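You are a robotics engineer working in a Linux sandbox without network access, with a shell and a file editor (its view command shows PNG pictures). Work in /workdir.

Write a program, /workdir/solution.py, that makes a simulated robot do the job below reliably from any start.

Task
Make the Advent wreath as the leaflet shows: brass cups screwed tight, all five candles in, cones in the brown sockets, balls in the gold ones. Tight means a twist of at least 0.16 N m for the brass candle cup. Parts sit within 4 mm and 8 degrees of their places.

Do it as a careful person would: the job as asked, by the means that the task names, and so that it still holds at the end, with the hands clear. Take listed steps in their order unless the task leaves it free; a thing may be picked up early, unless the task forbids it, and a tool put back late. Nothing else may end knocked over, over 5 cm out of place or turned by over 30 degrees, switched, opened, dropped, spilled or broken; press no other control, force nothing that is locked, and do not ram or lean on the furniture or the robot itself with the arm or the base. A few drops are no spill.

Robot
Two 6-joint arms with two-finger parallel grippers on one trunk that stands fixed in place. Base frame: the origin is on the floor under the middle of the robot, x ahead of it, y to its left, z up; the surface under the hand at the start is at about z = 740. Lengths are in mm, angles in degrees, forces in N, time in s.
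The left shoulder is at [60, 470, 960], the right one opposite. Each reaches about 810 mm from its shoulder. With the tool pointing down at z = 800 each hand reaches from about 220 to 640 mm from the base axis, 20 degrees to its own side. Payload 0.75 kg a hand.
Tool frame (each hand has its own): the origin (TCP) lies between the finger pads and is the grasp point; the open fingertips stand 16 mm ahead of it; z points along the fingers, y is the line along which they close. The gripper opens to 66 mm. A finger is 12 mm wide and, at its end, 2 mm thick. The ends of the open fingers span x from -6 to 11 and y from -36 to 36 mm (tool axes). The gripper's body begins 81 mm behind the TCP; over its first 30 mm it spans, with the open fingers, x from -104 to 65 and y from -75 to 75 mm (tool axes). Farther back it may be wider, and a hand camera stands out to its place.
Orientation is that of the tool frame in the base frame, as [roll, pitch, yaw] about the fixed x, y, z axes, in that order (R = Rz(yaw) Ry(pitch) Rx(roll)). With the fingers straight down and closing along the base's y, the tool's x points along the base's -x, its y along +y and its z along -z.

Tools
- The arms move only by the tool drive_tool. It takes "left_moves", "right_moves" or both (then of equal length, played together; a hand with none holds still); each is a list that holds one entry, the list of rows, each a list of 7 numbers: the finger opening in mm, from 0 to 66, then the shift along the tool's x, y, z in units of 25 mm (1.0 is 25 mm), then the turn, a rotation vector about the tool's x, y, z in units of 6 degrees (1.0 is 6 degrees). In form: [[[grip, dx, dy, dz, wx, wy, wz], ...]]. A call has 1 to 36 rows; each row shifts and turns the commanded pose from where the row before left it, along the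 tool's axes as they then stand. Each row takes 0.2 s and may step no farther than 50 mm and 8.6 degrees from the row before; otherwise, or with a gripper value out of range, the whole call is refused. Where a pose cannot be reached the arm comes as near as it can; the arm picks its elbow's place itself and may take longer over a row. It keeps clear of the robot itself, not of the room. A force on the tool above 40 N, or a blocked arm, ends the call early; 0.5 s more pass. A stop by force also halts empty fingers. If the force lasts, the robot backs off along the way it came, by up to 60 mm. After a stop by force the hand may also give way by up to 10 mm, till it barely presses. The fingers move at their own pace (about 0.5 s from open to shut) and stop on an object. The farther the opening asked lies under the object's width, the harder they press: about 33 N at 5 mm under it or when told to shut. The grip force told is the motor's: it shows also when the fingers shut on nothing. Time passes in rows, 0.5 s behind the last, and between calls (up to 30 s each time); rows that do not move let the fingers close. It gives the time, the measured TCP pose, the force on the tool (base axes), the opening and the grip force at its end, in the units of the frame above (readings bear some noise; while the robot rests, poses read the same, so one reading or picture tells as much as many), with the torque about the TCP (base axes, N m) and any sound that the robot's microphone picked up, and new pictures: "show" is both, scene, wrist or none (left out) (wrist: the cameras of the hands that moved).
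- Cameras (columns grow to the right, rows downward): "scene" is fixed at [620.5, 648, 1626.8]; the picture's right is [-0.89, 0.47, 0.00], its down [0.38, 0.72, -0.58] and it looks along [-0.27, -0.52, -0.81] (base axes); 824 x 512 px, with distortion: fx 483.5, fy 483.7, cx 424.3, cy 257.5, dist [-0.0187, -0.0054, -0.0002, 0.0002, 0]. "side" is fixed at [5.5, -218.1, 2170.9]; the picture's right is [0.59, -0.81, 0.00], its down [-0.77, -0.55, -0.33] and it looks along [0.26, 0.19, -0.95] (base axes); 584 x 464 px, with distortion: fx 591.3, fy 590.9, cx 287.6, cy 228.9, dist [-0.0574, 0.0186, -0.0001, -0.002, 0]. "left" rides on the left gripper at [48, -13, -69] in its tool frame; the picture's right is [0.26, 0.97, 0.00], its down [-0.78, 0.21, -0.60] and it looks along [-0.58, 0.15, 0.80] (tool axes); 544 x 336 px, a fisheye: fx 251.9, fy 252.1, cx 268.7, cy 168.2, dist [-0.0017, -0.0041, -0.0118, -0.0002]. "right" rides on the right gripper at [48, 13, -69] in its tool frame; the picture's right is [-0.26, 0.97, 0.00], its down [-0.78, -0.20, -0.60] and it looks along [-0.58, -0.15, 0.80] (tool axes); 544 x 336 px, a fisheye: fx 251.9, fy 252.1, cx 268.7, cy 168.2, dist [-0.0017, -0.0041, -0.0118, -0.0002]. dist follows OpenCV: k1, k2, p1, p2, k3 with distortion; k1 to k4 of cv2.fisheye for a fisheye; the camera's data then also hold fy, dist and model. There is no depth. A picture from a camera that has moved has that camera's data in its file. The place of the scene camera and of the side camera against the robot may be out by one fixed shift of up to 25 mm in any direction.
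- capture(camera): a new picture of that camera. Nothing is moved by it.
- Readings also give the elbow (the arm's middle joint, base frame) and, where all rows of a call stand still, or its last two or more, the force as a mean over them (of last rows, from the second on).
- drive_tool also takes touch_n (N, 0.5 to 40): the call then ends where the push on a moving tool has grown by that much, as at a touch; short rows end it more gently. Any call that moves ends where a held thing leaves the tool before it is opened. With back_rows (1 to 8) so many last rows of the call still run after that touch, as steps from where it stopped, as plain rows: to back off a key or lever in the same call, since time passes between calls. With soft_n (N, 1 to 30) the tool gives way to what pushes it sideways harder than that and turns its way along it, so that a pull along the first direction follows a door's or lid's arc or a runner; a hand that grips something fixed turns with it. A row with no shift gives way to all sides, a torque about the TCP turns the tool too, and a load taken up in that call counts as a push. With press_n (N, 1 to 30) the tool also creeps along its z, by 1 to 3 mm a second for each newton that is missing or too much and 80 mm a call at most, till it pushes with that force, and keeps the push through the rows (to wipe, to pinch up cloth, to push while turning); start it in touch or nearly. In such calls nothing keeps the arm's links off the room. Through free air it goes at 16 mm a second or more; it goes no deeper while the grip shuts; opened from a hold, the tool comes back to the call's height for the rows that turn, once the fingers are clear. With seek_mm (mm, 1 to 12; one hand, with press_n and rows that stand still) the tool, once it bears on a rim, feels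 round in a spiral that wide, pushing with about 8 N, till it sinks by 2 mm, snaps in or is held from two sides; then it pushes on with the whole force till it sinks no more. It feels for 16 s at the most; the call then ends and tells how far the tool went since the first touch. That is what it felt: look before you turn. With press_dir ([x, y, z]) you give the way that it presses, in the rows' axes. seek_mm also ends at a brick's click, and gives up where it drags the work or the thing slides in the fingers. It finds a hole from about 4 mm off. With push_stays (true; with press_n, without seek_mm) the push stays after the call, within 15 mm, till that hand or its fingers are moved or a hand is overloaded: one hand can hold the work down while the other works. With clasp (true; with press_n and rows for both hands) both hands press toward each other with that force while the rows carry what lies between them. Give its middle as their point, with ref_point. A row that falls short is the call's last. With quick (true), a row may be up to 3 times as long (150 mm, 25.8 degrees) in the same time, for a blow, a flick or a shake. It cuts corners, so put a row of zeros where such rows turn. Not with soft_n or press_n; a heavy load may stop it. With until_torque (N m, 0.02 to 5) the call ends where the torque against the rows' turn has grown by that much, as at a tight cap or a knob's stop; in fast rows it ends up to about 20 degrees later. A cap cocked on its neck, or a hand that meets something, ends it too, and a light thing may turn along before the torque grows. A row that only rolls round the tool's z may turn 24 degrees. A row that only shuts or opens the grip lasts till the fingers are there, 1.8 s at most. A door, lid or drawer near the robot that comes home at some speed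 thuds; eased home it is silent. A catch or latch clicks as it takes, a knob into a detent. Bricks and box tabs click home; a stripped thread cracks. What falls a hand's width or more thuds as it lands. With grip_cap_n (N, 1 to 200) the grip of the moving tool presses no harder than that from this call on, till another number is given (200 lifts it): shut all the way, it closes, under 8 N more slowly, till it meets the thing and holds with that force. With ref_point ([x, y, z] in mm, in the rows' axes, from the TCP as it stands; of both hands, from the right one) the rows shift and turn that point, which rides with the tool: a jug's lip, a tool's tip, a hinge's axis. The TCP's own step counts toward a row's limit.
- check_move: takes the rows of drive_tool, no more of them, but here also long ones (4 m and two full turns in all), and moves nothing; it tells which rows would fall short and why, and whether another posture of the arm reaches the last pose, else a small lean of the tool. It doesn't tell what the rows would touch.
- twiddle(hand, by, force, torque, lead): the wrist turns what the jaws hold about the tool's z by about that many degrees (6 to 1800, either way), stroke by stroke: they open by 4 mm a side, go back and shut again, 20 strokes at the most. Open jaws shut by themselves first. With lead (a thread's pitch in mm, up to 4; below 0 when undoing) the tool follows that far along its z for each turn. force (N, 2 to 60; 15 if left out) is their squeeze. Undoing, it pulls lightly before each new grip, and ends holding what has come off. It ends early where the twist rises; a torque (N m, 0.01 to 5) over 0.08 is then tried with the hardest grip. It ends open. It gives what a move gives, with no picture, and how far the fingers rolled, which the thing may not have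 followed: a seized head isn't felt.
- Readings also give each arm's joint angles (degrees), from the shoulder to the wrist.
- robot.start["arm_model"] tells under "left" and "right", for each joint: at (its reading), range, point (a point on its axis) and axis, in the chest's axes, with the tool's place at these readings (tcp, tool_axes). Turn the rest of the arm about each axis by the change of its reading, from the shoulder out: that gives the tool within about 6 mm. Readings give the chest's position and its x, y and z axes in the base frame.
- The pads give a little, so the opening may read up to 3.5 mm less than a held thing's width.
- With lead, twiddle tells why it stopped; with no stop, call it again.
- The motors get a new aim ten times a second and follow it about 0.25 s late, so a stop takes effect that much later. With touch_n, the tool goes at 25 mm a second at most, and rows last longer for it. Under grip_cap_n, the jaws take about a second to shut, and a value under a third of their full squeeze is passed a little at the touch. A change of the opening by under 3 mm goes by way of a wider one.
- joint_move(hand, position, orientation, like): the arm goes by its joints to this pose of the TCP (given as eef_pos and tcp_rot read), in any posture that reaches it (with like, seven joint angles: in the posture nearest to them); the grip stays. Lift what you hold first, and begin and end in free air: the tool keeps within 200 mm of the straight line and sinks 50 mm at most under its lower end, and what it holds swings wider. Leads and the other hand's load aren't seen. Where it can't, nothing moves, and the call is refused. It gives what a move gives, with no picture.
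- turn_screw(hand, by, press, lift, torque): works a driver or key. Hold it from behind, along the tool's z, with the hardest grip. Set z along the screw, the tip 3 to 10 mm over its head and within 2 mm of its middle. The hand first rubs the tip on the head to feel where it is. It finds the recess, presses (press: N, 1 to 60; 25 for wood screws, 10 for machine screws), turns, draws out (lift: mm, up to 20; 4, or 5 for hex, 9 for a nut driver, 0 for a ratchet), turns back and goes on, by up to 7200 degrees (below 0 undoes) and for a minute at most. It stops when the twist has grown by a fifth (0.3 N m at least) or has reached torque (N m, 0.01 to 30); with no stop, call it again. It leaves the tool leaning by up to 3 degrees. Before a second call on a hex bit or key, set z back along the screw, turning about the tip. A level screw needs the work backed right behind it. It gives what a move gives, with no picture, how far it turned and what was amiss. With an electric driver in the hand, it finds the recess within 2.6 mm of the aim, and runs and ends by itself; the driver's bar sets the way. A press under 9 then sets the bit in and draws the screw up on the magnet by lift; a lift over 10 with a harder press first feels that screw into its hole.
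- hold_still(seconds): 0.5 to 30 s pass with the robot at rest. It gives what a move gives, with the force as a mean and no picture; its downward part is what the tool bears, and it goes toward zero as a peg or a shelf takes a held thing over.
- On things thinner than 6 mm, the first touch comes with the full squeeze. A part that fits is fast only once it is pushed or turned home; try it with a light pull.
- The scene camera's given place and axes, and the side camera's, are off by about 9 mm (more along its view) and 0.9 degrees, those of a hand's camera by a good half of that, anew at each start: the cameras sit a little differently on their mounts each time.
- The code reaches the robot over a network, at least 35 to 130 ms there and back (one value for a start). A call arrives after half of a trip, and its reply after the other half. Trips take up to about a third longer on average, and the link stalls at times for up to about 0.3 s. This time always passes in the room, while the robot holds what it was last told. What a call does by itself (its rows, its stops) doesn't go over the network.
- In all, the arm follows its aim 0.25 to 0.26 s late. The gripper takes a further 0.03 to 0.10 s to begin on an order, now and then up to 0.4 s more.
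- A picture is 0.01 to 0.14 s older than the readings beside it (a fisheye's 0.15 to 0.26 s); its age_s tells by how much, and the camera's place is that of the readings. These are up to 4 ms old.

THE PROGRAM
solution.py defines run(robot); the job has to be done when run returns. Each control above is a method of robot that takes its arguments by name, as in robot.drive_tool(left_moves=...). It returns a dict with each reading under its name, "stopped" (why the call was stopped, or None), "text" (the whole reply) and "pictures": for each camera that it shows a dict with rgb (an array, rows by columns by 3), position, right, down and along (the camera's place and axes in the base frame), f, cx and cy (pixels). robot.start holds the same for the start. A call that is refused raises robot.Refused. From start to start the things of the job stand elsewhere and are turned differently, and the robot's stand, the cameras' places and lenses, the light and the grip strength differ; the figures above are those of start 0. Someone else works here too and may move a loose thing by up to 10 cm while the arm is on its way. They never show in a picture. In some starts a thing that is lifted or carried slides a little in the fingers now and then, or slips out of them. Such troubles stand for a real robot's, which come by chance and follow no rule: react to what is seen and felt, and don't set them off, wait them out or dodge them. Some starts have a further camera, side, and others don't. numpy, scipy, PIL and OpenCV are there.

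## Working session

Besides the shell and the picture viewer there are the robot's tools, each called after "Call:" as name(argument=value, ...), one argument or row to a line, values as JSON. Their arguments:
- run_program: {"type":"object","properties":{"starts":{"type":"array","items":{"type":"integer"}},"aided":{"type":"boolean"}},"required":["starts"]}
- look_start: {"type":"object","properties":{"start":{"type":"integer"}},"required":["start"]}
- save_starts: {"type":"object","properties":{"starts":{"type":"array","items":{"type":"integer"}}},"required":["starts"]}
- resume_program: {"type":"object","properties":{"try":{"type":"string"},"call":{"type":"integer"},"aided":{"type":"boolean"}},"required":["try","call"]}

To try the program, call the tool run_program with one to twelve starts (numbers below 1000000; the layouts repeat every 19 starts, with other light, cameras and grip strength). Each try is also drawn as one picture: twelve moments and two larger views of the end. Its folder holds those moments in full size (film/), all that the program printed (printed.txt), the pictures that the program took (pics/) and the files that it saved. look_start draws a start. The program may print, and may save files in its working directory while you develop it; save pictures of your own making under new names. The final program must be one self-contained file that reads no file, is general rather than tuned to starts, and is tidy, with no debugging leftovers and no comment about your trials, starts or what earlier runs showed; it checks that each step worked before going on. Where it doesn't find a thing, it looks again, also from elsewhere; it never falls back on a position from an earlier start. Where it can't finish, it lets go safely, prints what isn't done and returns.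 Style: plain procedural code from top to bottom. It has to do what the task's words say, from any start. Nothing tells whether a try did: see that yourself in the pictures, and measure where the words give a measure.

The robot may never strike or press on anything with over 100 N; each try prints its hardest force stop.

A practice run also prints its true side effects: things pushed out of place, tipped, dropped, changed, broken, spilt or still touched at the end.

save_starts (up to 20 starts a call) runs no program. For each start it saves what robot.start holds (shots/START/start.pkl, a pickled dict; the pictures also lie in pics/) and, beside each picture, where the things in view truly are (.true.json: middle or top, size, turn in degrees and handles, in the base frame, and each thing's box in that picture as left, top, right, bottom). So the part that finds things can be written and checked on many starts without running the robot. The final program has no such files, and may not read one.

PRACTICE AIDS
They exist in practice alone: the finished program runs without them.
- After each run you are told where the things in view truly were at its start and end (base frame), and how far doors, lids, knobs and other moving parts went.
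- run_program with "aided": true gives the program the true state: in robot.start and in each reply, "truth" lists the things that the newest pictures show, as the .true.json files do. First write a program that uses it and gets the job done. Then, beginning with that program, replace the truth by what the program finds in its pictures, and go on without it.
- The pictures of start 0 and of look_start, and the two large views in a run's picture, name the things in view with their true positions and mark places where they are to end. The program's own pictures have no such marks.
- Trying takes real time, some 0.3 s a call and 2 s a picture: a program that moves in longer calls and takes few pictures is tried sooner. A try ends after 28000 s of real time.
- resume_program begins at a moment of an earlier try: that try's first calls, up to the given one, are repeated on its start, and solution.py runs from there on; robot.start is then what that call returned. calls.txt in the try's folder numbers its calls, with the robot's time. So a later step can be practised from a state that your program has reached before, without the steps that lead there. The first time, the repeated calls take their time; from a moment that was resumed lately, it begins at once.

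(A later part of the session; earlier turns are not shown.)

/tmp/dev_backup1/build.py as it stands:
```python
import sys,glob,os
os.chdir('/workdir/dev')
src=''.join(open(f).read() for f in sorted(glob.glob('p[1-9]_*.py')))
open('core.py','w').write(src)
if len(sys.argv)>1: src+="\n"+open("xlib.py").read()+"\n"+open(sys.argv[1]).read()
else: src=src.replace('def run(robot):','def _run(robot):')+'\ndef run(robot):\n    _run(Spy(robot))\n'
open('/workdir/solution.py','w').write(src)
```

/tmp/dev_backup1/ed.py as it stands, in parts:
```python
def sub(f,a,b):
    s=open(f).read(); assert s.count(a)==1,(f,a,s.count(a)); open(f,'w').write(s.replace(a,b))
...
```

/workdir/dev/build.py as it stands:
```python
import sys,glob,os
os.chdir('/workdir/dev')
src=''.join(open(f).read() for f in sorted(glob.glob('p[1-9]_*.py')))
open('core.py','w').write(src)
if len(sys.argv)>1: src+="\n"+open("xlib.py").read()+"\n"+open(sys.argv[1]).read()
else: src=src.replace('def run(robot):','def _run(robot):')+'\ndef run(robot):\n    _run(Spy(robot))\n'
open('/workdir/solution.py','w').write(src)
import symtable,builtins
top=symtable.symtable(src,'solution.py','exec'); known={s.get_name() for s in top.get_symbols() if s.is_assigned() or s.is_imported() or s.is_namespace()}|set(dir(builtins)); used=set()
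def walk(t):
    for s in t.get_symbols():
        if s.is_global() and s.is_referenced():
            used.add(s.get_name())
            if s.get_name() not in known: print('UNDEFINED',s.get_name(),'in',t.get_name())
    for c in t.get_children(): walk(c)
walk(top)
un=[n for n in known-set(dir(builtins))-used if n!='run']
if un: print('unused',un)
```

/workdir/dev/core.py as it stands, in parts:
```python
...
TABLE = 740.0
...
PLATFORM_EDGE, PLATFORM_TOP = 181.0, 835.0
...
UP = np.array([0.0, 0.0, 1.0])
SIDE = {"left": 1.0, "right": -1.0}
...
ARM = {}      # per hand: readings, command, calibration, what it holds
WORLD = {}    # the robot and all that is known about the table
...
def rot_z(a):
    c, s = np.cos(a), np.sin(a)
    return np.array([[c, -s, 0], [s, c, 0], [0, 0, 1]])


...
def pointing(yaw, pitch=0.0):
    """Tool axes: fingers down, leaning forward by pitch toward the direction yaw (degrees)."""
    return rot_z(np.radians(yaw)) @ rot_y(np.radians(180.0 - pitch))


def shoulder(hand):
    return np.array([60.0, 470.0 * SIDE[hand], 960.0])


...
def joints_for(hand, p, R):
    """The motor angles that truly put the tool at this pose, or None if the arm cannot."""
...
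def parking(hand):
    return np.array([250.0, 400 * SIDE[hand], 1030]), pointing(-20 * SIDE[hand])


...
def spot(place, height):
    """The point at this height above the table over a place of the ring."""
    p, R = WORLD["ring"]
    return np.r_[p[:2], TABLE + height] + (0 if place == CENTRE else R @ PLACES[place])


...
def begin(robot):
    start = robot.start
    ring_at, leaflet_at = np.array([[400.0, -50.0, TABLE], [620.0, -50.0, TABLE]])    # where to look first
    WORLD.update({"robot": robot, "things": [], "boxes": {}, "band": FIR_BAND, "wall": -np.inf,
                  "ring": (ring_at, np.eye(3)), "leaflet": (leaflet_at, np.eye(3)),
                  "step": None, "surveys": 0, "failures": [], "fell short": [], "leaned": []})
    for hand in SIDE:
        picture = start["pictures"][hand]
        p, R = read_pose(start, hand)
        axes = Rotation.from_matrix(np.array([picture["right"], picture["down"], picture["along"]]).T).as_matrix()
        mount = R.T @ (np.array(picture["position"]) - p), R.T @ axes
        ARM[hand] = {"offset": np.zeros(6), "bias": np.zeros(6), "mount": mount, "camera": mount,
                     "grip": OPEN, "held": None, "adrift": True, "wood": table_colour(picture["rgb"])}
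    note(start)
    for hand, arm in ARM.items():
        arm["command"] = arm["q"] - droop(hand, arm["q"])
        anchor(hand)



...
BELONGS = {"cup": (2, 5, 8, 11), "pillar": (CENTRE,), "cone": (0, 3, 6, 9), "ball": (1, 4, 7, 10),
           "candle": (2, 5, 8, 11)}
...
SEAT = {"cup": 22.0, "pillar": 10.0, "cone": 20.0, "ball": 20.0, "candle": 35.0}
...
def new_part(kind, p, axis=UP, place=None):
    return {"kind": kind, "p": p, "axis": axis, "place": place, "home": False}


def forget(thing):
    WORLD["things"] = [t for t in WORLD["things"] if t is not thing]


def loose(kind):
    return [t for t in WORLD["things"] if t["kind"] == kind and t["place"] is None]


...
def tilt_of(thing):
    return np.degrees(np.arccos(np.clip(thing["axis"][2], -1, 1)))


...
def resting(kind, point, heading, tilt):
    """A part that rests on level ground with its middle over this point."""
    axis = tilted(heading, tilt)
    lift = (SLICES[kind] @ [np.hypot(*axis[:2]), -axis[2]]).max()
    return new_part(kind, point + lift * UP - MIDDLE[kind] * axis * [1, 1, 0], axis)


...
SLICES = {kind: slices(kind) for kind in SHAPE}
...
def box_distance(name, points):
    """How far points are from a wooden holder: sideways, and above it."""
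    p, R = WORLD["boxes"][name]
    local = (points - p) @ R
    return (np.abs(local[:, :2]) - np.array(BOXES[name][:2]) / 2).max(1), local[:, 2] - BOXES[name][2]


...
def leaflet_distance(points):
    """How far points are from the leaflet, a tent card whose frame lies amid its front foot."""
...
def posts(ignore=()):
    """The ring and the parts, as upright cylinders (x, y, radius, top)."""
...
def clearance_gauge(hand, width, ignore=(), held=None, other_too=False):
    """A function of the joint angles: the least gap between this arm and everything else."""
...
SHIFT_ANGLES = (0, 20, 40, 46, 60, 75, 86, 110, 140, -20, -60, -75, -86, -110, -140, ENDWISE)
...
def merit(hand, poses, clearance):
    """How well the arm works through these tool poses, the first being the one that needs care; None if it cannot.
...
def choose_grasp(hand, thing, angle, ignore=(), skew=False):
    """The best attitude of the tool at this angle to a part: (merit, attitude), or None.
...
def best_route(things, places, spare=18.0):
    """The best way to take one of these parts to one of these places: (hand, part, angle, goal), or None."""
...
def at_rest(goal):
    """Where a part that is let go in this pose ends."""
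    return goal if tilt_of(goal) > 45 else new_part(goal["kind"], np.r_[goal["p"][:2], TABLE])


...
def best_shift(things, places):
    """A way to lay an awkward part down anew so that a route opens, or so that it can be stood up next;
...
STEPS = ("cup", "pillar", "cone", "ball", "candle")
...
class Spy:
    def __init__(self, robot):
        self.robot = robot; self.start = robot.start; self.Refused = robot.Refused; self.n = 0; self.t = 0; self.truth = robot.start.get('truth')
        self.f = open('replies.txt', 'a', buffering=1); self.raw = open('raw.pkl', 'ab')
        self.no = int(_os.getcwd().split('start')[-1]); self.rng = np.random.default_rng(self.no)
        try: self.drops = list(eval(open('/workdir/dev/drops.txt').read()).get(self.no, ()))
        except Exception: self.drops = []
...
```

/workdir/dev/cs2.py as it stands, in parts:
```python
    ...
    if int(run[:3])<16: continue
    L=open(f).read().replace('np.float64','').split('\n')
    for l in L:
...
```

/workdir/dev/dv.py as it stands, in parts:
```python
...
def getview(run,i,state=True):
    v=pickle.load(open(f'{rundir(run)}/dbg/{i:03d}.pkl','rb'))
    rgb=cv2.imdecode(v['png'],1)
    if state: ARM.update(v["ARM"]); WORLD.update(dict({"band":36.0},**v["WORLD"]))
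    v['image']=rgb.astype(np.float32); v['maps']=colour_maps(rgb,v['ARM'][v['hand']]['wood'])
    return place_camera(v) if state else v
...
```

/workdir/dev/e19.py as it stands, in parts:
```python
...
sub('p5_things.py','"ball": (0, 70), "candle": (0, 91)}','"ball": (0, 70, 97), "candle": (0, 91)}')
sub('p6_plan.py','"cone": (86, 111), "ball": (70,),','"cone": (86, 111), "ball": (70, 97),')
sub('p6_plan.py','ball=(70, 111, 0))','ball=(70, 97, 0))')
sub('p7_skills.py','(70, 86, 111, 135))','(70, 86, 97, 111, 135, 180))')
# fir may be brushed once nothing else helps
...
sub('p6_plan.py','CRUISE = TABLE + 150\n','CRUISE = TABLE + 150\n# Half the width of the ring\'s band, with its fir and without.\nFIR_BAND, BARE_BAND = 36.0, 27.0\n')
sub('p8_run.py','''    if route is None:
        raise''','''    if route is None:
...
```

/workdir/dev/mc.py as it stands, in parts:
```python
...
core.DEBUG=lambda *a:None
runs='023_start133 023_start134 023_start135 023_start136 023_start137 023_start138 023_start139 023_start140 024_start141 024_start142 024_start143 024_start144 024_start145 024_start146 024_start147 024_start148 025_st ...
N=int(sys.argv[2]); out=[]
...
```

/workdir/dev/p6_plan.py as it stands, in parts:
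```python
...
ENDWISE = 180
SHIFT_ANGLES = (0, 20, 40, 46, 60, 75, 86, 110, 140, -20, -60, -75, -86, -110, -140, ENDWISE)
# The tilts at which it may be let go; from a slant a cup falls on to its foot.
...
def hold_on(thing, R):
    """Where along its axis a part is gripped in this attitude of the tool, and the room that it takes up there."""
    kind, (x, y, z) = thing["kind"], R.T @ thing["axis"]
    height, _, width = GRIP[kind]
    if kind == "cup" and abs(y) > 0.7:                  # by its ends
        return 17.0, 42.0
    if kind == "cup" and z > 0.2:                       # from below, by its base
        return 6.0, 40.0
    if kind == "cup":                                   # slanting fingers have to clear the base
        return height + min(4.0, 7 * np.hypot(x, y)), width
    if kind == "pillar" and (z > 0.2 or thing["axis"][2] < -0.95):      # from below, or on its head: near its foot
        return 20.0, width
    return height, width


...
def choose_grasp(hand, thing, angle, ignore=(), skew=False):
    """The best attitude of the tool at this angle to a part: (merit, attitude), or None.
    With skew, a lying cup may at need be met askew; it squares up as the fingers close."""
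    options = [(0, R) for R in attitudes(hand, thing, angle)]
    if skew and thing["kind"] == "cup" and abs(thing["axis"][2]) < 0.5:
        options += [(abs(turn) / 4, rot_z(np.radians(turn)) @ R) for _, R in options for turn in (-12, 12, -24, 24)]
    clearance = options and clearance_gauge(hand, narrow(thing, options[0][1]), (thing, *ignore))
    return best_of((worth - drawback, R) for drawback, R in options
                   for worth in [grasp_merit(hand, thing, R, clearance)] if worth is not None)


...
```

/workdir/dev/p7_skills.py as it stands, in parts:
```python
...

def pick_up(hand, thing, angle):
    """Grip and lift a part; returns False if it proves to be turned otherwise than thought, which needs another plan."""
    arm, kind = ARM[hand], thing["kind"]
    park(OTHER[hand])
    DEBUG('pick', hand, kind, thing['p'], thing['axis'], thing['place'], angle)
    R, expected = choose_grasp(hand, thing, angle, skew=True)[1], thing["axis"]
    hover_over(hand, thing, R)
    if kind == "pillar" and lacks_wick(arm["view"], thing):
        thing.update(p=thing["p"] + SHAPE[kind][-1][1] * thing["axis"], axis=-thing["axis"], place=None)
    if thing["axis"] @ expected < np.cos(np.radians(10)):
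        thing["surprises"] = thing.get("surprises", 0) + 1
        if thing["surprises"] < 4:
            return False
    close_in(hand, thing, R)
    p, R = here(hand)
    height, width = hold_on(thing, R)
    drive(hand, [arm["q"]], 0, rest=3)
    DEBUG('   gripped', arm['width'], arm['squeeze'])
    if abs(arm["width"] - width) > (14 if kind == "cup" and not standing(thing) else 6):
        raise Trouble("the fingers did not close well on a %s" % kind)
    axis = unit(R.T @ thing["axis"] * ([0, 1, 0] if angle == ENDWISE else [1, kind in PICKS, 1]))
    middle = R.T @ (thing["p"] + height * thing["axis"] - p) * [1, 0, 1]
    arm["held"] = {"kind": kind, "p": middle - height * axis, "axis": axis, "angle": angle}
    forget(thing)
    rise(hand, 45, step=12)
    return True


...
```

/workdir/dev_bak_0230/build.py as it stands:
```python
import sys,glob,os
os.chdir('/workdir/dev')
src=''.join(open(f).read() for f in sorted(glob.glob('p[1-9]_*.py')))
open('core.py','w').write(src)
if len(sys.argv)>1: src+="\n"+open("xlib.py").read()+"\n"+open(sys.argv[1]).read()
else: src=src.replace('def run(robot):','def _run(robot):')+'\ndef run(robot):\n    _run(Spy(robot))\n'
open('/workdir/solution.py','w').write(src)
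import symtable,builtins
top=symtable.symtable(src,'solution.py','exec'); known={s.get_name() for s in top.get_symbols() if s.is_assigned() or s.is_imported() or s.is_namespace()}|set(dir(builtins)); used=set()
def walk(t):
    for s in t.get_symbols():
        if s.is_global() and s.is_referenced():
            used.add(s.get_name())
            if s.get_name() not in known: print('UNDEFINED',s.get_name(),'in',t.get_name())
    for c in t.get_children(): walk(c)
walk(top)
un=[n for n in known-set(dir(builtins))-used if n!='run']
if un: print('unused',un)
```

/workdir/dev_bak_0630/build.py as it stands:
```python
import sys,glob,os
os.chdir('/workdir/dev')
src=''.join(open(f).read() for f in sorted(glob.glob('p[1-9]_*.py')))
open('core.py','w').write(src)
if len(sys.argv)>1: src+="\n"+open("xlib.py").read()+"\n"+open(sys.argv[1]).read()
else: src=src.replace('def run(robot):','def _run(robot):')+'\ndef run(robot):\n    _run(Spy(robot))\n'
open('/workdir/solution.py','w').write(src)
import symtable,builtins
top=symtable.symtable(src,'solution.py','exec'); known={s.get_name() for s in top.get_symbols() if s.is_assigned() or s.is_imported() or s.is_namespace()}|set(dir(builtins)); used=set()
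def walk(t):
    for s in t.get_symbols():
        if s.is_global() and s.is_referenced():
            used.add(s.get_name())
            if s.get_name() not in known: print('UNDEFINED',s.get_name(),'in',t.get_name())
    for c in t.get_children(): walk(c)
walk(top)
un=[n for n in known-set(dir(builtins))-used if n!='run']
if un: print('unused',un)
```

```bash
cd /tmp; cat > mc2.py <<'E'
import sys,os,time,pickle,collections
sys.path.insert(0,'/workdir/dev'); sys.path.insert(1,'/workdir')
import core
from dv import *
core.DEBUG=lambda *a:None
runs='023_start133 023_start134 023_start135 023_start136 023_start137 023_start138 023_start139 023_start140 024_start141 024_start142 024_start143 024_start144 024_start145 024_start146 024_start147 024_start148 025_start149 025_start150 025_start151'.split()
N=int(sys.argv[2])
for spec in sys.argv[1].split(','):
  kind,tilt0=spec.split(':'); out=[]; T=[]
  for L,run in enumerate(runs):
    rng=np.random.default_rng(L+100)
    for k in range(N):
        getview(run,32); WORLD.setdefault('fell short',[]); WORLD.setdefault('leaned',[])
        for h in SIDE: ARM[h]['q']=joints_for(h,*parking(h))
        for kk in STEPS[:STEPS.index(kind)]:
            for t,pl in zip(loose(kk),BELONGS[kk]): t.update(new_part(kk,spot(pl,SEAT[kk]),place=pl),home=True)
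        cups=loose(kind); cup=cups[rng.integers(len(cups))]; forget(cup)
        stud=spot(rng.choice(BELONGS[kind]),0)
        for _ in range(300):
            pt=cup['p']+rng.uniform(0,1)**2*(stud-cup['p'])+np.r_[rng.normal(0,40,2),0]; pt[2]=TABLE
            th=resting(kind,pt,rng.uniform(0,360),float(tilt0))
            cyl=posts(); P=np.array([th['p']+z*th['axis'] for r,z in SLICES[kind]]); r=SLICES[kind][:,0]
            g=(np.min([(cdist(P[:,:2],cyl[:,:2])-cyl[:,2]).min(1),P[:,0]-PLATFORM_EDGE,leaflet_distance(P)]+[box_distance(b,P)[0] for b in WORLD['boxes']],0)-r).min()
            if g>0: break
        WORLD['things'].append(th); chain_=[]; ax=th['axis']
        for step in range(5):
            t0=time.time()
            if best_route([th],BELONGS[kind],6): chain_.append('ok'); break
            way=best_shift([th],BELONGS[kind]); T.append(time.time()-t0)
            if way is None: chain_.append('NONE'); break
            chain_.append(round(tilt_of(way[3]))); forget(th); th=at_rest(way[3]); WORLD['things'].append(th)
        out.append(tuple(chain_))
        if chain_[-1]!='ok': print('  ',kind,'L',L,chain_,pt[:2].round(),'hd',np.degrees(np.arctan2(ax[1],ax[0])).round(),'reach',min(np.linalg.norm((pt-shoulder(h))[:2]) for h in SIDE).round(),'gap',round(g),'leaf',leaflet_distance(pt[None])[0].round(),{b:box_distance(b,pt[None])[0][0].round() for b in WORLD['boxes']},flush=True)
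  print(spec,len(out),collections.Counter(out),'time',np.round([np.mean(T or [0]),max(T or [0])],1),flush=True)
E
export OMP_NUM_THREADS=1; timeout 570 python3 mc2.py pillar:90,cup:180,candle:91 2 > mc_0.txt 2>&1 & timeout 570 python3 mc2.py ball:70,cone:86,cone:111 2 > mc_1.txt 2>&1; wait; cat mc_0.txt mc_1.txt | sed 's/np.float64//g'
```

```text
   pillar L 0 ['NONE'] [ 381. -350.] hd 30.0 reach 342.0 gap 26 leaf 270.0 {'rack': (68.0), 'block': (610.0)}
   pillar L 2 ['NONE'] [ 757. -394.] hd 107.0 reach 701.0 gap 158 leaf 202.0 {'rack': (205.0), 'block': (609.0)}
   pillar L 2 ['NONE'] [ 595. -265.] hd -157.0 reach 573.0 gap 14 leaf 82.0 {'rack': (58.0), 'block': (480.0)}
   pillar L 3 ['NONE'] [ 586. -349.] hd -126.0 reach 540.0 gap 14 leaf 135.0 {'rack': (50.0), 'block': (554.0)}
   pillar L 3 ['NONE'] [ 680. -324.] hd 92.0 reach 637.0 gap 46 leaf 91.0 {'rack': (142.0), 'block': (529.0)}
   pillar L 8 ['NONE'] [ 307. -608.] hd -38.0 reach 283.0 gap 42 leaf 436.0 {'rack': (159.0), 'block': (804.0)}
   pillar L 10 ['NONE'] [ 219. -365.] hd -107.0 reach 190.0 gap 7 leaf 444.0 {'rack': (255.0), 'block': (610.0)}
   pillar L 14 ['NONE'] [ 432. -328.] hd -1.0 reach 398.0 gap 19 leaf 236.0 {'rack': (553.0), 'block': (608.0)}
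pillar:90 38 Counter({(0, 'ok'): 23, ('NONE',): 8, (90, 0, 'ok'): 7}) time [1.1 2.1]
   cup L 3 ['NONE'] [ 699. -317.] hd -51.0 reach 657.0 gap 63 leaf 83.0 {'rack': (161.0), 'block': (522.0)}
cup:180 38 Counter({(104, 35, 'ok'): 36, ('NONE',): 1, (104, 104, 35, 'ok'): 1}) time [2.5 5.9]
   candle L 0 ['NONE'] [ 512. -193.] hd -9.0 reach 530.0 gap 6 leaf 94.0 {'rack': (15.0), 'block': (453.0)}
   candle L 1 ['NONE'] [ 560. -302.] hd -91.0 reach 528.0 gap 14 leaf 129.0 {'rack': (27.0), 'block': (582.0)}
   candle L 2 ['NONE'] [ 318. -195.] hd 120.0 reach 377.0 gap 4 leaf 302.0 {'rack': (148.0), 'block': (410.0)}
   candle L 3 ['NONE'] [ 448. -319.] hd -74.0 reach 416.0 gap 4 leaf 216.0 {'rack': (28.0), 'block': (524.0)}
   candle L 3 ['NONE'] [ 560. -454.] hd -131.0 reach 501.0 gap 3 leaf 240.0 {'rack': (29.0), 'block': (659.0)}
   candle L 5 ['NONE'] [ 551. -506.] hd 72.0 reach 493.0 gap 6 leaf 172.0 {'rack': (26.0), 'block': (671.0)}
   candle L 7 ['NONE'] [ 483. -178.] hd -150.0 reach 514.0 gap 10 leaf 183.0 {'rack': (59.0), 'block': (443.0)}
   candle L 10 ['NONE'] [ 563. -252.] hd -101.0 reach 548.0 gap 10 leaf 130.0 {'rack': (27.0), 'block': (497.0)}
   candle L 10 ['NONE'] [ 561. -245.] hd 104.0 reach 549.0 gap 5 leaf 125.0 {'rack': (25.0), 'block': (490.0)}
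   candle L 11 ['NONE'] [ 474. -363.] hd -141.0 reach 428.0 gap 9 leaf 137.0 {'rack': (582.0), 'block': (483.0)}
   candle L 13 ['NONE'] [ 506. -187.] hd 42.0 reach 528.0 gap 3 leaf 146.0 {'rack': (56.0), 'block': (402.0)}
   candle L 17 ['NONE'] [ 554. -226.] hd -2.0 reach 551.0 gap 3 leaf 118.0 {'rack': (22.0), 'block': (436.0)}
candle:91 38 Counter({(91, 0, 'ok'): 15, ('NONE',): 12, (0, 'ok'): 11}) time [1.2 3.1]
   ball L 0 ['NONE'] [484. 171.] hd -179.0 reach 519.0 gap 13 leaf 102.0 {'rack': (379.0), 'block': (89.0)}
   ball L 1 ['NONE'] [237. 477.] hd -78.0 reach 177.0 gap 38 leaf 423.0 {'rack': (685.0), 'block': (67.0)}
   ball L 4 ['NONE'] [626.  27.] hd -128.0 reach 719.0 gap 8 leaf 38.0 {'rack': (271.0), 'block': (188.0)}
   ball L 7 ['NONE'] [563. 362.] hd -66.0 reach 515.0 gap 9 leaf 115.0 {'rack': (565.0), 'block': (30.0)}
   ball L 9 ['NONE'] [272. 238.] hd -165.0 reach 314.0 gap 8 leaf 311.0 {'rack': (446.0), 'block': (27.0)}
   ball L 10 ['NONE'] [401.  38.] hd 137.0 reach 551.0 gap 5 leaf 197.0 {'rack': (241.0), 'block': (207.0)}
   ball L 11 ['NONE'] [538. -17.] hd 71.0 reach 659.0 gap 8 leaf 76.0 {'rack': (236.0), 'block': (137.0)}
   ball L 13 ['NONE'] [608. -15.] hd 16.0 reach 712.0 gap 18 leaf 50.0 {'rack': (228.0), 'block': (230.0)}
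   ball L 15 ['NONE'] [440. 130.] hd 0.0 reach 510.0 gap 14 leaf 142.0 {'rack': (403.0), 'block': (75.0)}
   ball L 16 ['NONE'] [387. 117.] hd 2.0 reach 481.0 gap 5 leaf 271.0 {'rack': (167.0), 'block': (23.0)}
   ball L 18 ['NONE'] [467. 190.] hd 154.0 reach 494.0 gap 5 leaf 195.0 {'rack': (448.0), 'block': (25.0)}
ball:70 38 Counter({('ok',): 19, ('NONE',): 11, (70, 'ok'): 8}) time [1.2 5.5]
   cone L 1 ['NONE'] [393.  42.] hd 128.0 reach 542.0 gap 4 leaf 178.0 {'rack': (259.0), 'block': (238.0)}
   cone L 3 ['NONE'] [630. 281.] hd -108.0 reach 601.0 gap 17 leaf 100.0 {'rack': (530.0), 'block': (102.0)}
   cone L 3 ['NONE'] [652. 272.] hd 20.0 reach 624.0 gap 3 leaf 83.0 {'rack': (522.0), 'block': (124.0)}
   cone L 4 ['NONE'] [399. -95.] hd 132.0 reach 505.0 gap 1 leaf 260.0 {'rack': (137.0), 'block': (310.0)}
   cone L 7 ['NONE'] [376. 197.] hd -26.0 reach 418.0 gap 1 leaf 276.0 {'rack': (410.0), 'block': (68.0)}
   cone L 10 ['NONE'] [453. 138.] hd -174.0 reach 515.0 gap 5 leaf 142.0 {'rack': (341.0), 'block': (107.0)}
   cone L 10 ['NONE'] [580. 235.] hd -57.0 reach 570.0 gap 4 leaf 17.0 {'rack': (438.0), 'block': (97.0)}
   cone L 12 ['NONE'] [486. 111.] hd -12.0 reach 557.0 gap 12 leaf 150.0 {'rack': (397.0), 'block': (99.0)}
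   cone L 16 ['NONE'] [552.  84.] hd 172.0 reach 625.0 gap 20 leaf 112.0 {'rack': (200.0), 'block': (56.0)}
cone:86 38 Counter({(86, 'ok'): 17, ('ok',): 12, ('NONE',): 9}) time [1.3 3.7]
   cone L 1 ['NONE'] [393.  42.] hd 128.0 reach 542.0 gap 4 leaf 178.0 {'rack': (259.0), 'block': (238.0)}
   cone L 3 ['NONE'] [630. 281.] hd -108.0 reach 601.0 gap 17 leaf 100.0 {'rack': (530.0), 'block': (102.0)}
   cone L 3 ['NONE'] [652. 272.] hd 20.0 reach 624.0 gap 4 leaf 83.0 {'rack': (522.0), 'block': (124.0)}
   cone L 4 ['NONE'] [399. -95.] hd 132.0 reach 505.0 gap 1 leaf 260.0 {'rack': (137.0), 'block': (310.0)}
   cone L 7 ['NONE'] [376. 197.] hd -26.0 reach 418.0 gap 2 leaf 276.0 {'rack': (410.0), 'block': (68.0)}
   cone L 10 ['NONE'] [453. 138.] hd -174.0 reach 515.0 gap 7 leaf 142.0 {'rack': (341.0), 'block': (107.0)}
   cone L 10 ['NONE'] [580. 235.] hd -57.0 reach 570.0 gap 3 leaf 17.0 {'rack': (438.0), 'block': (97.0)}
   cone L 12 ['NONE'] [486. 111.] hd -12.0 reach 557.0 gap 12 leaf 150.0 {'rack': (397.0), 'block': (99.0)}
   cone L 14 ['NONE'] [241. 187.] hd -141.0 reach 336.0 gap 10 leaf 358.0 {'rack': (72.0), 'block': (93.0)}
   cone L 16 ['NONE'] [552.  84.] hd 172.0 reach 625.0 gap 20 leaf 112.0 {'rack': (200.0), 'block': (56.0)}
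cone:111 38 Counter({(86, 'ok'): 18, ('NONE',): 10, (111, 'ok'): 7, ('ok',): 3}) time [1.4 4.2]
```

```bash
cd /workdir/runs; python3 - <<'E'
import glob,re
n=0
for d in sorted(glob.glob('0*_start*')):
    try: L=open(d+'/debug.txt').read().split('\n')
    except: continue
    picks=[];inj=False
    for l in L:
        if '  pick ' in l: picks.append(l.split()[4]); inj=False
        if 'INJECTED' in l: inj=True
        if 'slipped out' in l and not inj: print(d,len(picks),picks[-1:],l[:60])
    if len(picks)>=17: n+=1
print(n,'full runs')
E
```

```text
013_start0 3 ['cup'] c224 t322  TROUBLE a part slipped out of the right hand
014_start0 4 ['cup'] c330 t470  TROUBLE a part slipped out of the right hand
016_start1 2 ['cup'] c177 t259  TROUBLE a part slipped out of the right hand
016_start1 5 ['cup'] c427 t624  TROUBLE a part slipped out of the right hand
017_start12 1 ['cup'] c107 t144  TROUBLE a part slipped out of the right hand
017_start12 5 ['cup'] c430 t602  TROUBLE a part slipped out of the right hand
018_start15 5 ['pillar'] c456 t684  TROUBLE a part slipped out of the right hand
021_start110 1 ['pillar'] c113 t159  PREPARE FAILED a part slipped out of the right ha
023_start135 5 ['cup'] c172 t262  PREPARE FAILED a part slipped out of the right ha
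025_start162 4 ['cup'] c366 t550  TROUBLE a part slipped out of the right hand
025_start164 1 ['cup'] c112 t162  TROUBLE a part slipped out of the right hand
025_start165 5 ['pillar'] c441 t679  TROUBLE a part slipped out of the right hand
026_start180 4 ['cup'] c449 t610  TROUBLE a part slipped out of the right hand
026_start184 2 ['cup'] c206 t311  TROUBLE a part slipped out of the right hand
65 full runs
```

```bash
cd /workdir/dev; cat > g8.py <<'E'
from dv import *
import core
core.DEBUG=lambda *a:None
runs='023_start133 023_start134 023_start135 023_start136 023_start137 023_start138 023_start139 023_start140 024_start141 024_start142 024_start143 024_start144 024_start145 024_start146 024_start147 024_start148 025_start149 025_start150 025_start151'.split()
for L,pt,hd in ((0,(381,-350),30),(2,(757,-394),107),(2,(595,-265),-157),(3,(586,-349),-126),(3,(680,-324),92),(8,(307,-608),-38),(10,(219,-365),-107),(14,(432,-328),-1)):
    getview(runs[L],32); WORLD.setdefault('fell short',[])
    for h in SIDE: ARM[h]['q']=joints_for(h,*parking(h))
    for t,pl in zip(loose('cup'),BELONGS['cup']): t.update(new_part('cup',spot(pl,SEAT['cup']),place=pl),home=True)
    pt=np.r_[pt,TABLE]; print('pillar was',loose('pillar')[0]['p'][:2].round()); forget(loose('pillar')[0])
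    th=resting('pillar',pt,hd,90); WORLD['things'].append(th); hand='right'
    print(L,pt,[(a,round(g[0],1)) for a in SHIFT_ANGLES for g in [choose_grasp(hand,th,a)] if g], 'wall',WORLD['wall'].round())
    res=[]
    for height in (20,50,80):
      t2=dict(th,p=th['p']+(height-80)*th['axis'])
      for skew in (0,-12,12,180,168,192):
        for pitch in range(-50,70,10):
            R=pointing(hd+skew,pitch); p=th['p']+height*th['axis']-2*R[:,2]; h=p-61*R[:,2]
            w=merit(hand,[(x,R) for x in (p,(p+h)/2,h,p+50*UP)],clearance_gauge(hand,62,(th,)))
            if w is not None: res.append((round(float(w),1),height,skew,pitch))
    print('   ',sorted(res)[::-1][:12])
E
python3 g8.py
```

```text
pillar was [ 377. -415.]
0 [ 381. -350.  740.] [] wall -608.0
    [(11.9, 80, 192, -50), (11.8, 20, 0, -10), (11.6, 20, 12, -10), (10.6, 50, 0, 0), (10.4, 50, 12, 0), (10.3, 80, 192, -40), (10.1, 80, 180, -40), (9.7, 20, -12, 0), (9.5, 20, 0, 0), (9.3, 20, 12, 0), (8.9, 80, 192, 0), (8.8, 80, 192, 10)]
pillar was [ 677. -442.]
2 [ 757. -394.  740.] [] wall -680.0
    []
pillar was [ 677. -442.]
2 [ 595. -265.  740.] [] wall -680.0
    [(11.7, 50, 168, 10), (11.4, 20, 192, 30), (7.2, 80, 192, 10), (6.8, 20, 168, 20), (6.0, 50, 192, 20), (3.3, 80, 180, 0), (2.7, 50, 180, 10), (2.5, 80, 168, 0), (-0.4, 20, 168, 10)]
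pillar was [ 609. -387.]
3 [ 586. -349.  740.] [] wall -690.0
    [(10.4, 20, 192, 10), (10.4, 20, 192, 0), (9.9, 20, 168, 10), (9.2, 20, 180, 10), (9.1, 20, 12, 0), (8.6, 50, 168, 0), (5.8, 50, 180, 0), (5.5, 50, 192, -10), (3.8, 50, 12, 10), (3.5, 20, 12, -10)]
pillar was [ 609. -387.]
3 [ 680. -324.  740.] [] wall -690.0
    []
pillar was [ 256. -560.]
8 [ 307. -608.  740.] [] wall -688.0
    [(11.9, 20, 12, -10), (11.9, 20, 12, -20), (9.4, 50, 12, 0), (8.4, 20, 12, 0), (8.4, 20, 0, 0), (6.3, 50, 168, 0), (5.7, 20, -12, 0), (5.4, 50, 12, -10), (4.7, 20, 0, -10), (3.6, 20, 12, -30), (2.9, 20, 168, 0), (2.1, 50, 0, 0)]
pillar was [ 210. -408.]
10 [ 219. -365.  740.] [] wall -632.0
    [(6.9, 20, 168, -40)]
pillar was [ 416. -405.]
14 [ 432. -328.  740.] [] wall -677.0
    [(11.8, 80, 192, -50), (11.7, 80, 180, -50), (11.5, 80, 168, -50), (10.1, 50, 168, -40), (9.3, 80, 168, -40), (9.2, 50, 180, -40), (9.1, 50, 168, 0), (9.1, 20, 168, 0), (9.0, 20, 168, 10), (8.9, 50, 180, 0), (8.9, 20, 180, 0), (8.8, 80, -12, 50)]
```

```bash
cd /workdir/dev; python3 - <<'E'
from ed import *
f='p6_plan.py'
sub(f,'60, 75, 86, 110, 140, -20, -60, -75, -86, -110','60, 75, 86, 96, 110, 140, -20, -60, -75, -86, -96, -110')
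sub(f,'''    if kind == "pillar" and (z > 0.2 or''','''    if kind == "pillar" and (z > 0.05 or''')
sub(f,'''    With skew, a lying cup may at need be met askew; it squares up as the fingers close."""''','''    With skew, the fingers may at need close a little askew on a lying part."""''')
sub(f,'''    if skew and thing["kind"] == "cup" and abs(thing["axis"][2]) < 0.5:
        options += [(abs(turn) / 4, rot_z(np.radians(turn)) @ R) for _, R in options for turn in (-12, 12, -24, 24)]
''','''    if skew and abs(thing["axis"][2]) < 0.5:
        turns = (-10, 10) if thing["kind"] == "pillar" else (-12, 12, -24, 24)
        options += [(abs(turn) / 4, rot_z(np.radians(turn)) @ R) for _, R in options for turn in turns]
''')
f='p7_skills.py'
sub(f,'def pick_up(hand, thing, angle):','def pick_up(hand, thing, angle, skew=False):')
sub(f,'choose_grasp(hand, thing, angle, skew=True)[1]','choose_grasp(hand, thing, angle, skew=skew)[1]')
sub('p8_run.py','pick_up(hand, thing, angle):','pick_up(hand, thing, angle, skew=goal["place"] is None):')
E
python3 build.py; python3 final.py; cd /tmp; export OMP_NUM_THREADS=1; timeout 570 python3 mc2.py pillar:90,candle:91 3 > mc_0.txt 2>&1 & timeout 570 python3 mc2.py ball:70,cone:86 2 > mc_1.txt 2>&1; wait; cat mc_0.txt mc_1.txt | sed 's/np.float64//g' | cut -c1-140
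```

```text
unused ['slices', 'SOUNDS', '_time']
unused globals []
2161 lines; longest 128
   pillar L 2 ['NONE'] [ 757. -394.] hd 107.0 reach 701.0 gap 158 leaf 202.0 {'rack': (205.0), 'block': (609.0)}
   pillar L 3 ['NONE'] [ 586. -349.] hd -126.0 reach 540.0 gap 14 leaf 135.0 {'rack': (50.0), 'block': (554.0)}
   pillar L 3 ['NONE'] [ 680. -324.] hd 92.0 reach 637.0 gap 46 leaf 91.0 {'rack': (142.0), 'block': (529.0)}
   pillar L 8 ['NONE'] [ 307. -608.] hd -38.0 reach 283.0 gap 42 leaf 436.0 {'rack': (159.0), 'block': (804.0)}
   pillar L 10 ['NONE'] [ 219. -365.] hd -107.0 reach 190.0 gap 7 leaf 444.0 {'rack': (255.0), 'block': (610.0)}
pillar:90 57 Counter({(0, 'ok'): 42, (90, 0, 'ok'): 10, ('NONE',): 5}) time [1.3 2.5]
   candle L 0 ['NONE'] [ 512. -193.] hd -9.0 reach 530.0 gap 6 leaf 94.0 {'rack': (15.0), 'block': (453.0)}
   candle L 0 ['NONE'] [ 420. -162.] hd -2.0 reach 474.0 gap 8 leaf 180.0 {'rack': (46.0), 'block': (422.0)}
   candle L 2 ['NONE'] [ 562. -329.] hd 102.0 reach 522.0 gap 5 leaf 154.0 {'rack': (18.0), 'block': (544.0)}
   candle L 3 ['NONE'] [ 560. -454.] hd -131.0 reach 501.0 gap 3 leaf 240.0 {'rack': (29.0), 'block': (659.0)}
   candle L 5 ['NONE'] [ 551. -506.] hd 72.0 reach 493.0 gap 6 leaf 172.0 {'rack': (26.0), 'block': (671.0)}
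   candle L 5 ['NONE'] [ 368. -260.] hd 176.0 reach 372.0 gap 0 leaf 288.0 {'rack': (109.0), 'block': (425.0)}
   candle L 7 ['NONE'] [ 587. -179.] hd 8.0 reach 602.0 gap 9 leaf 95.0 {'rack': (23.0), 'block': (444.0)}
   candle L 9 ['NONE'] [ 510. -330.] hd -102.0 reach 471.0 gap 5 leaf 268.0 {'rack': (24.0), 'block': (595.0)}
   candle L 10 ['NONE'] [ 563. -252.] hd -101.0 reach 548.0 gap 10 leaf 130.0 {'rack': (27.0), 'block': (497.0)}
   candle L 13 ['NONE'] [ 506. -187.] hd 42.0 reach 528.0 gap 3 leaf 146.0 {'rack': (56.0), 'block': (402.0)}
   candle L 17 ['NONE'] [ 554. -226.] hd -2.0 reach 551.0 gap 3 leaf 118.0 {'rack': (22.0), 'block': (436.0)}
candle:91 57 Counter({(0, 'ok'): 34, (91, 0, 'ok'): 12, ('NONE',): 11}) time [1.5 5.1]
   ball L 0 ['NONE'] [484. 171.] hd -179.0 reach 519.0 gap 13 leaf 102.0 {'rack': (379.0), 'block': (89.0)}
   ball L 4 ['NONE'] [626.  27.] hd -128.0 reach 719.0 gap 8 leaf 38.0 {'rack': (271.0), 'block': (188.0)}
   ball L 9 ['NONE'] [272. 238.] hd -165.0 reach 314.0 gap 8 leaf 311.0 {'rack': (446.0), 'block': (27.0)}
   ball L 10 ['NONE'] [401.  38.] hd 137.0 reach 551.0 gap 5 leaf 197.0 {'rack': (241.0), 'block': (207.0)}
   ball L 13 ['NONE'] [608. -15.] hd 16.0 reach 712.0 gap 18 leaf 50.0 {'rack': (228.0), 'block': (230.0)}
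   ball L 16 ['NONE'] [387. 117.] hd 2.0 reach 481.0 gap 5 leaf 271.0 {'rack': (167.0), 'block': (23.0)}
   ball L 18 ['NONE'] [467. 190.] hd 154.0 reach 494.0 gap 5 leaf 195.0 {'rack': (448.0), 'block': (25.0)}
ball:70 38 Counter({('ok',): 19, (70, 'ok'): 12, ('NONE',): 7}) time [2.6 5.7]
   cone L 3 ['NONE'] [630. 281.] hd -108.0 reach 601.0 gap 17 leaf 100.0 {'rack': (530.0), 'block': (102.0)}
   cone L 3 ['NONE'] [652. 272.] hd 20.0 reach 624.0 gap 3 leaf 83.0 {'rack': (522.0), 'block': (124.0)}
   cone L 10 ['NONE'] [453. 138.] hd -174.0 reach 515.0 gap 5 leaf 142.0 {'rack': (341.0), 'block': (107.0)}
   cone L 10 ['NONE'] [580. 235.] hd -57.0 reach 570.0 gap 4 leaf 17.0 {'rack': (438.0), 'block': (97.0)}
   cone L 12 ['NONE'] [486. 111.] hd -12.0 reach 557.0 gap 12 leaf 150.0 {'rack': (397.0), 'block': (99.0)}
cone:86 38 Counter({(86, 'ok'): 21, ('ok',): 12, ('NONE',): 5}) time [2.7 6.3]
```

```bash
cd /workdir/dev; python3 - <<'E'
S=[215,300,301,302,304,306,307,308,309,310,316,317]
open('steps.txt','w').write(repr({s:('cup','pillar') for s in S}))
open('drops.txt','w').write(repr({s:('cup','cup','pillar') for s in S if s not in (215,301,302,317)}))
open('topple.txt','w').write(repr({s:('cup','cup','cup') for s in (301,302,317)}))
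E
python3 build.py
```

```text
unused ['SOUNDS', '_time', 'slices']
```

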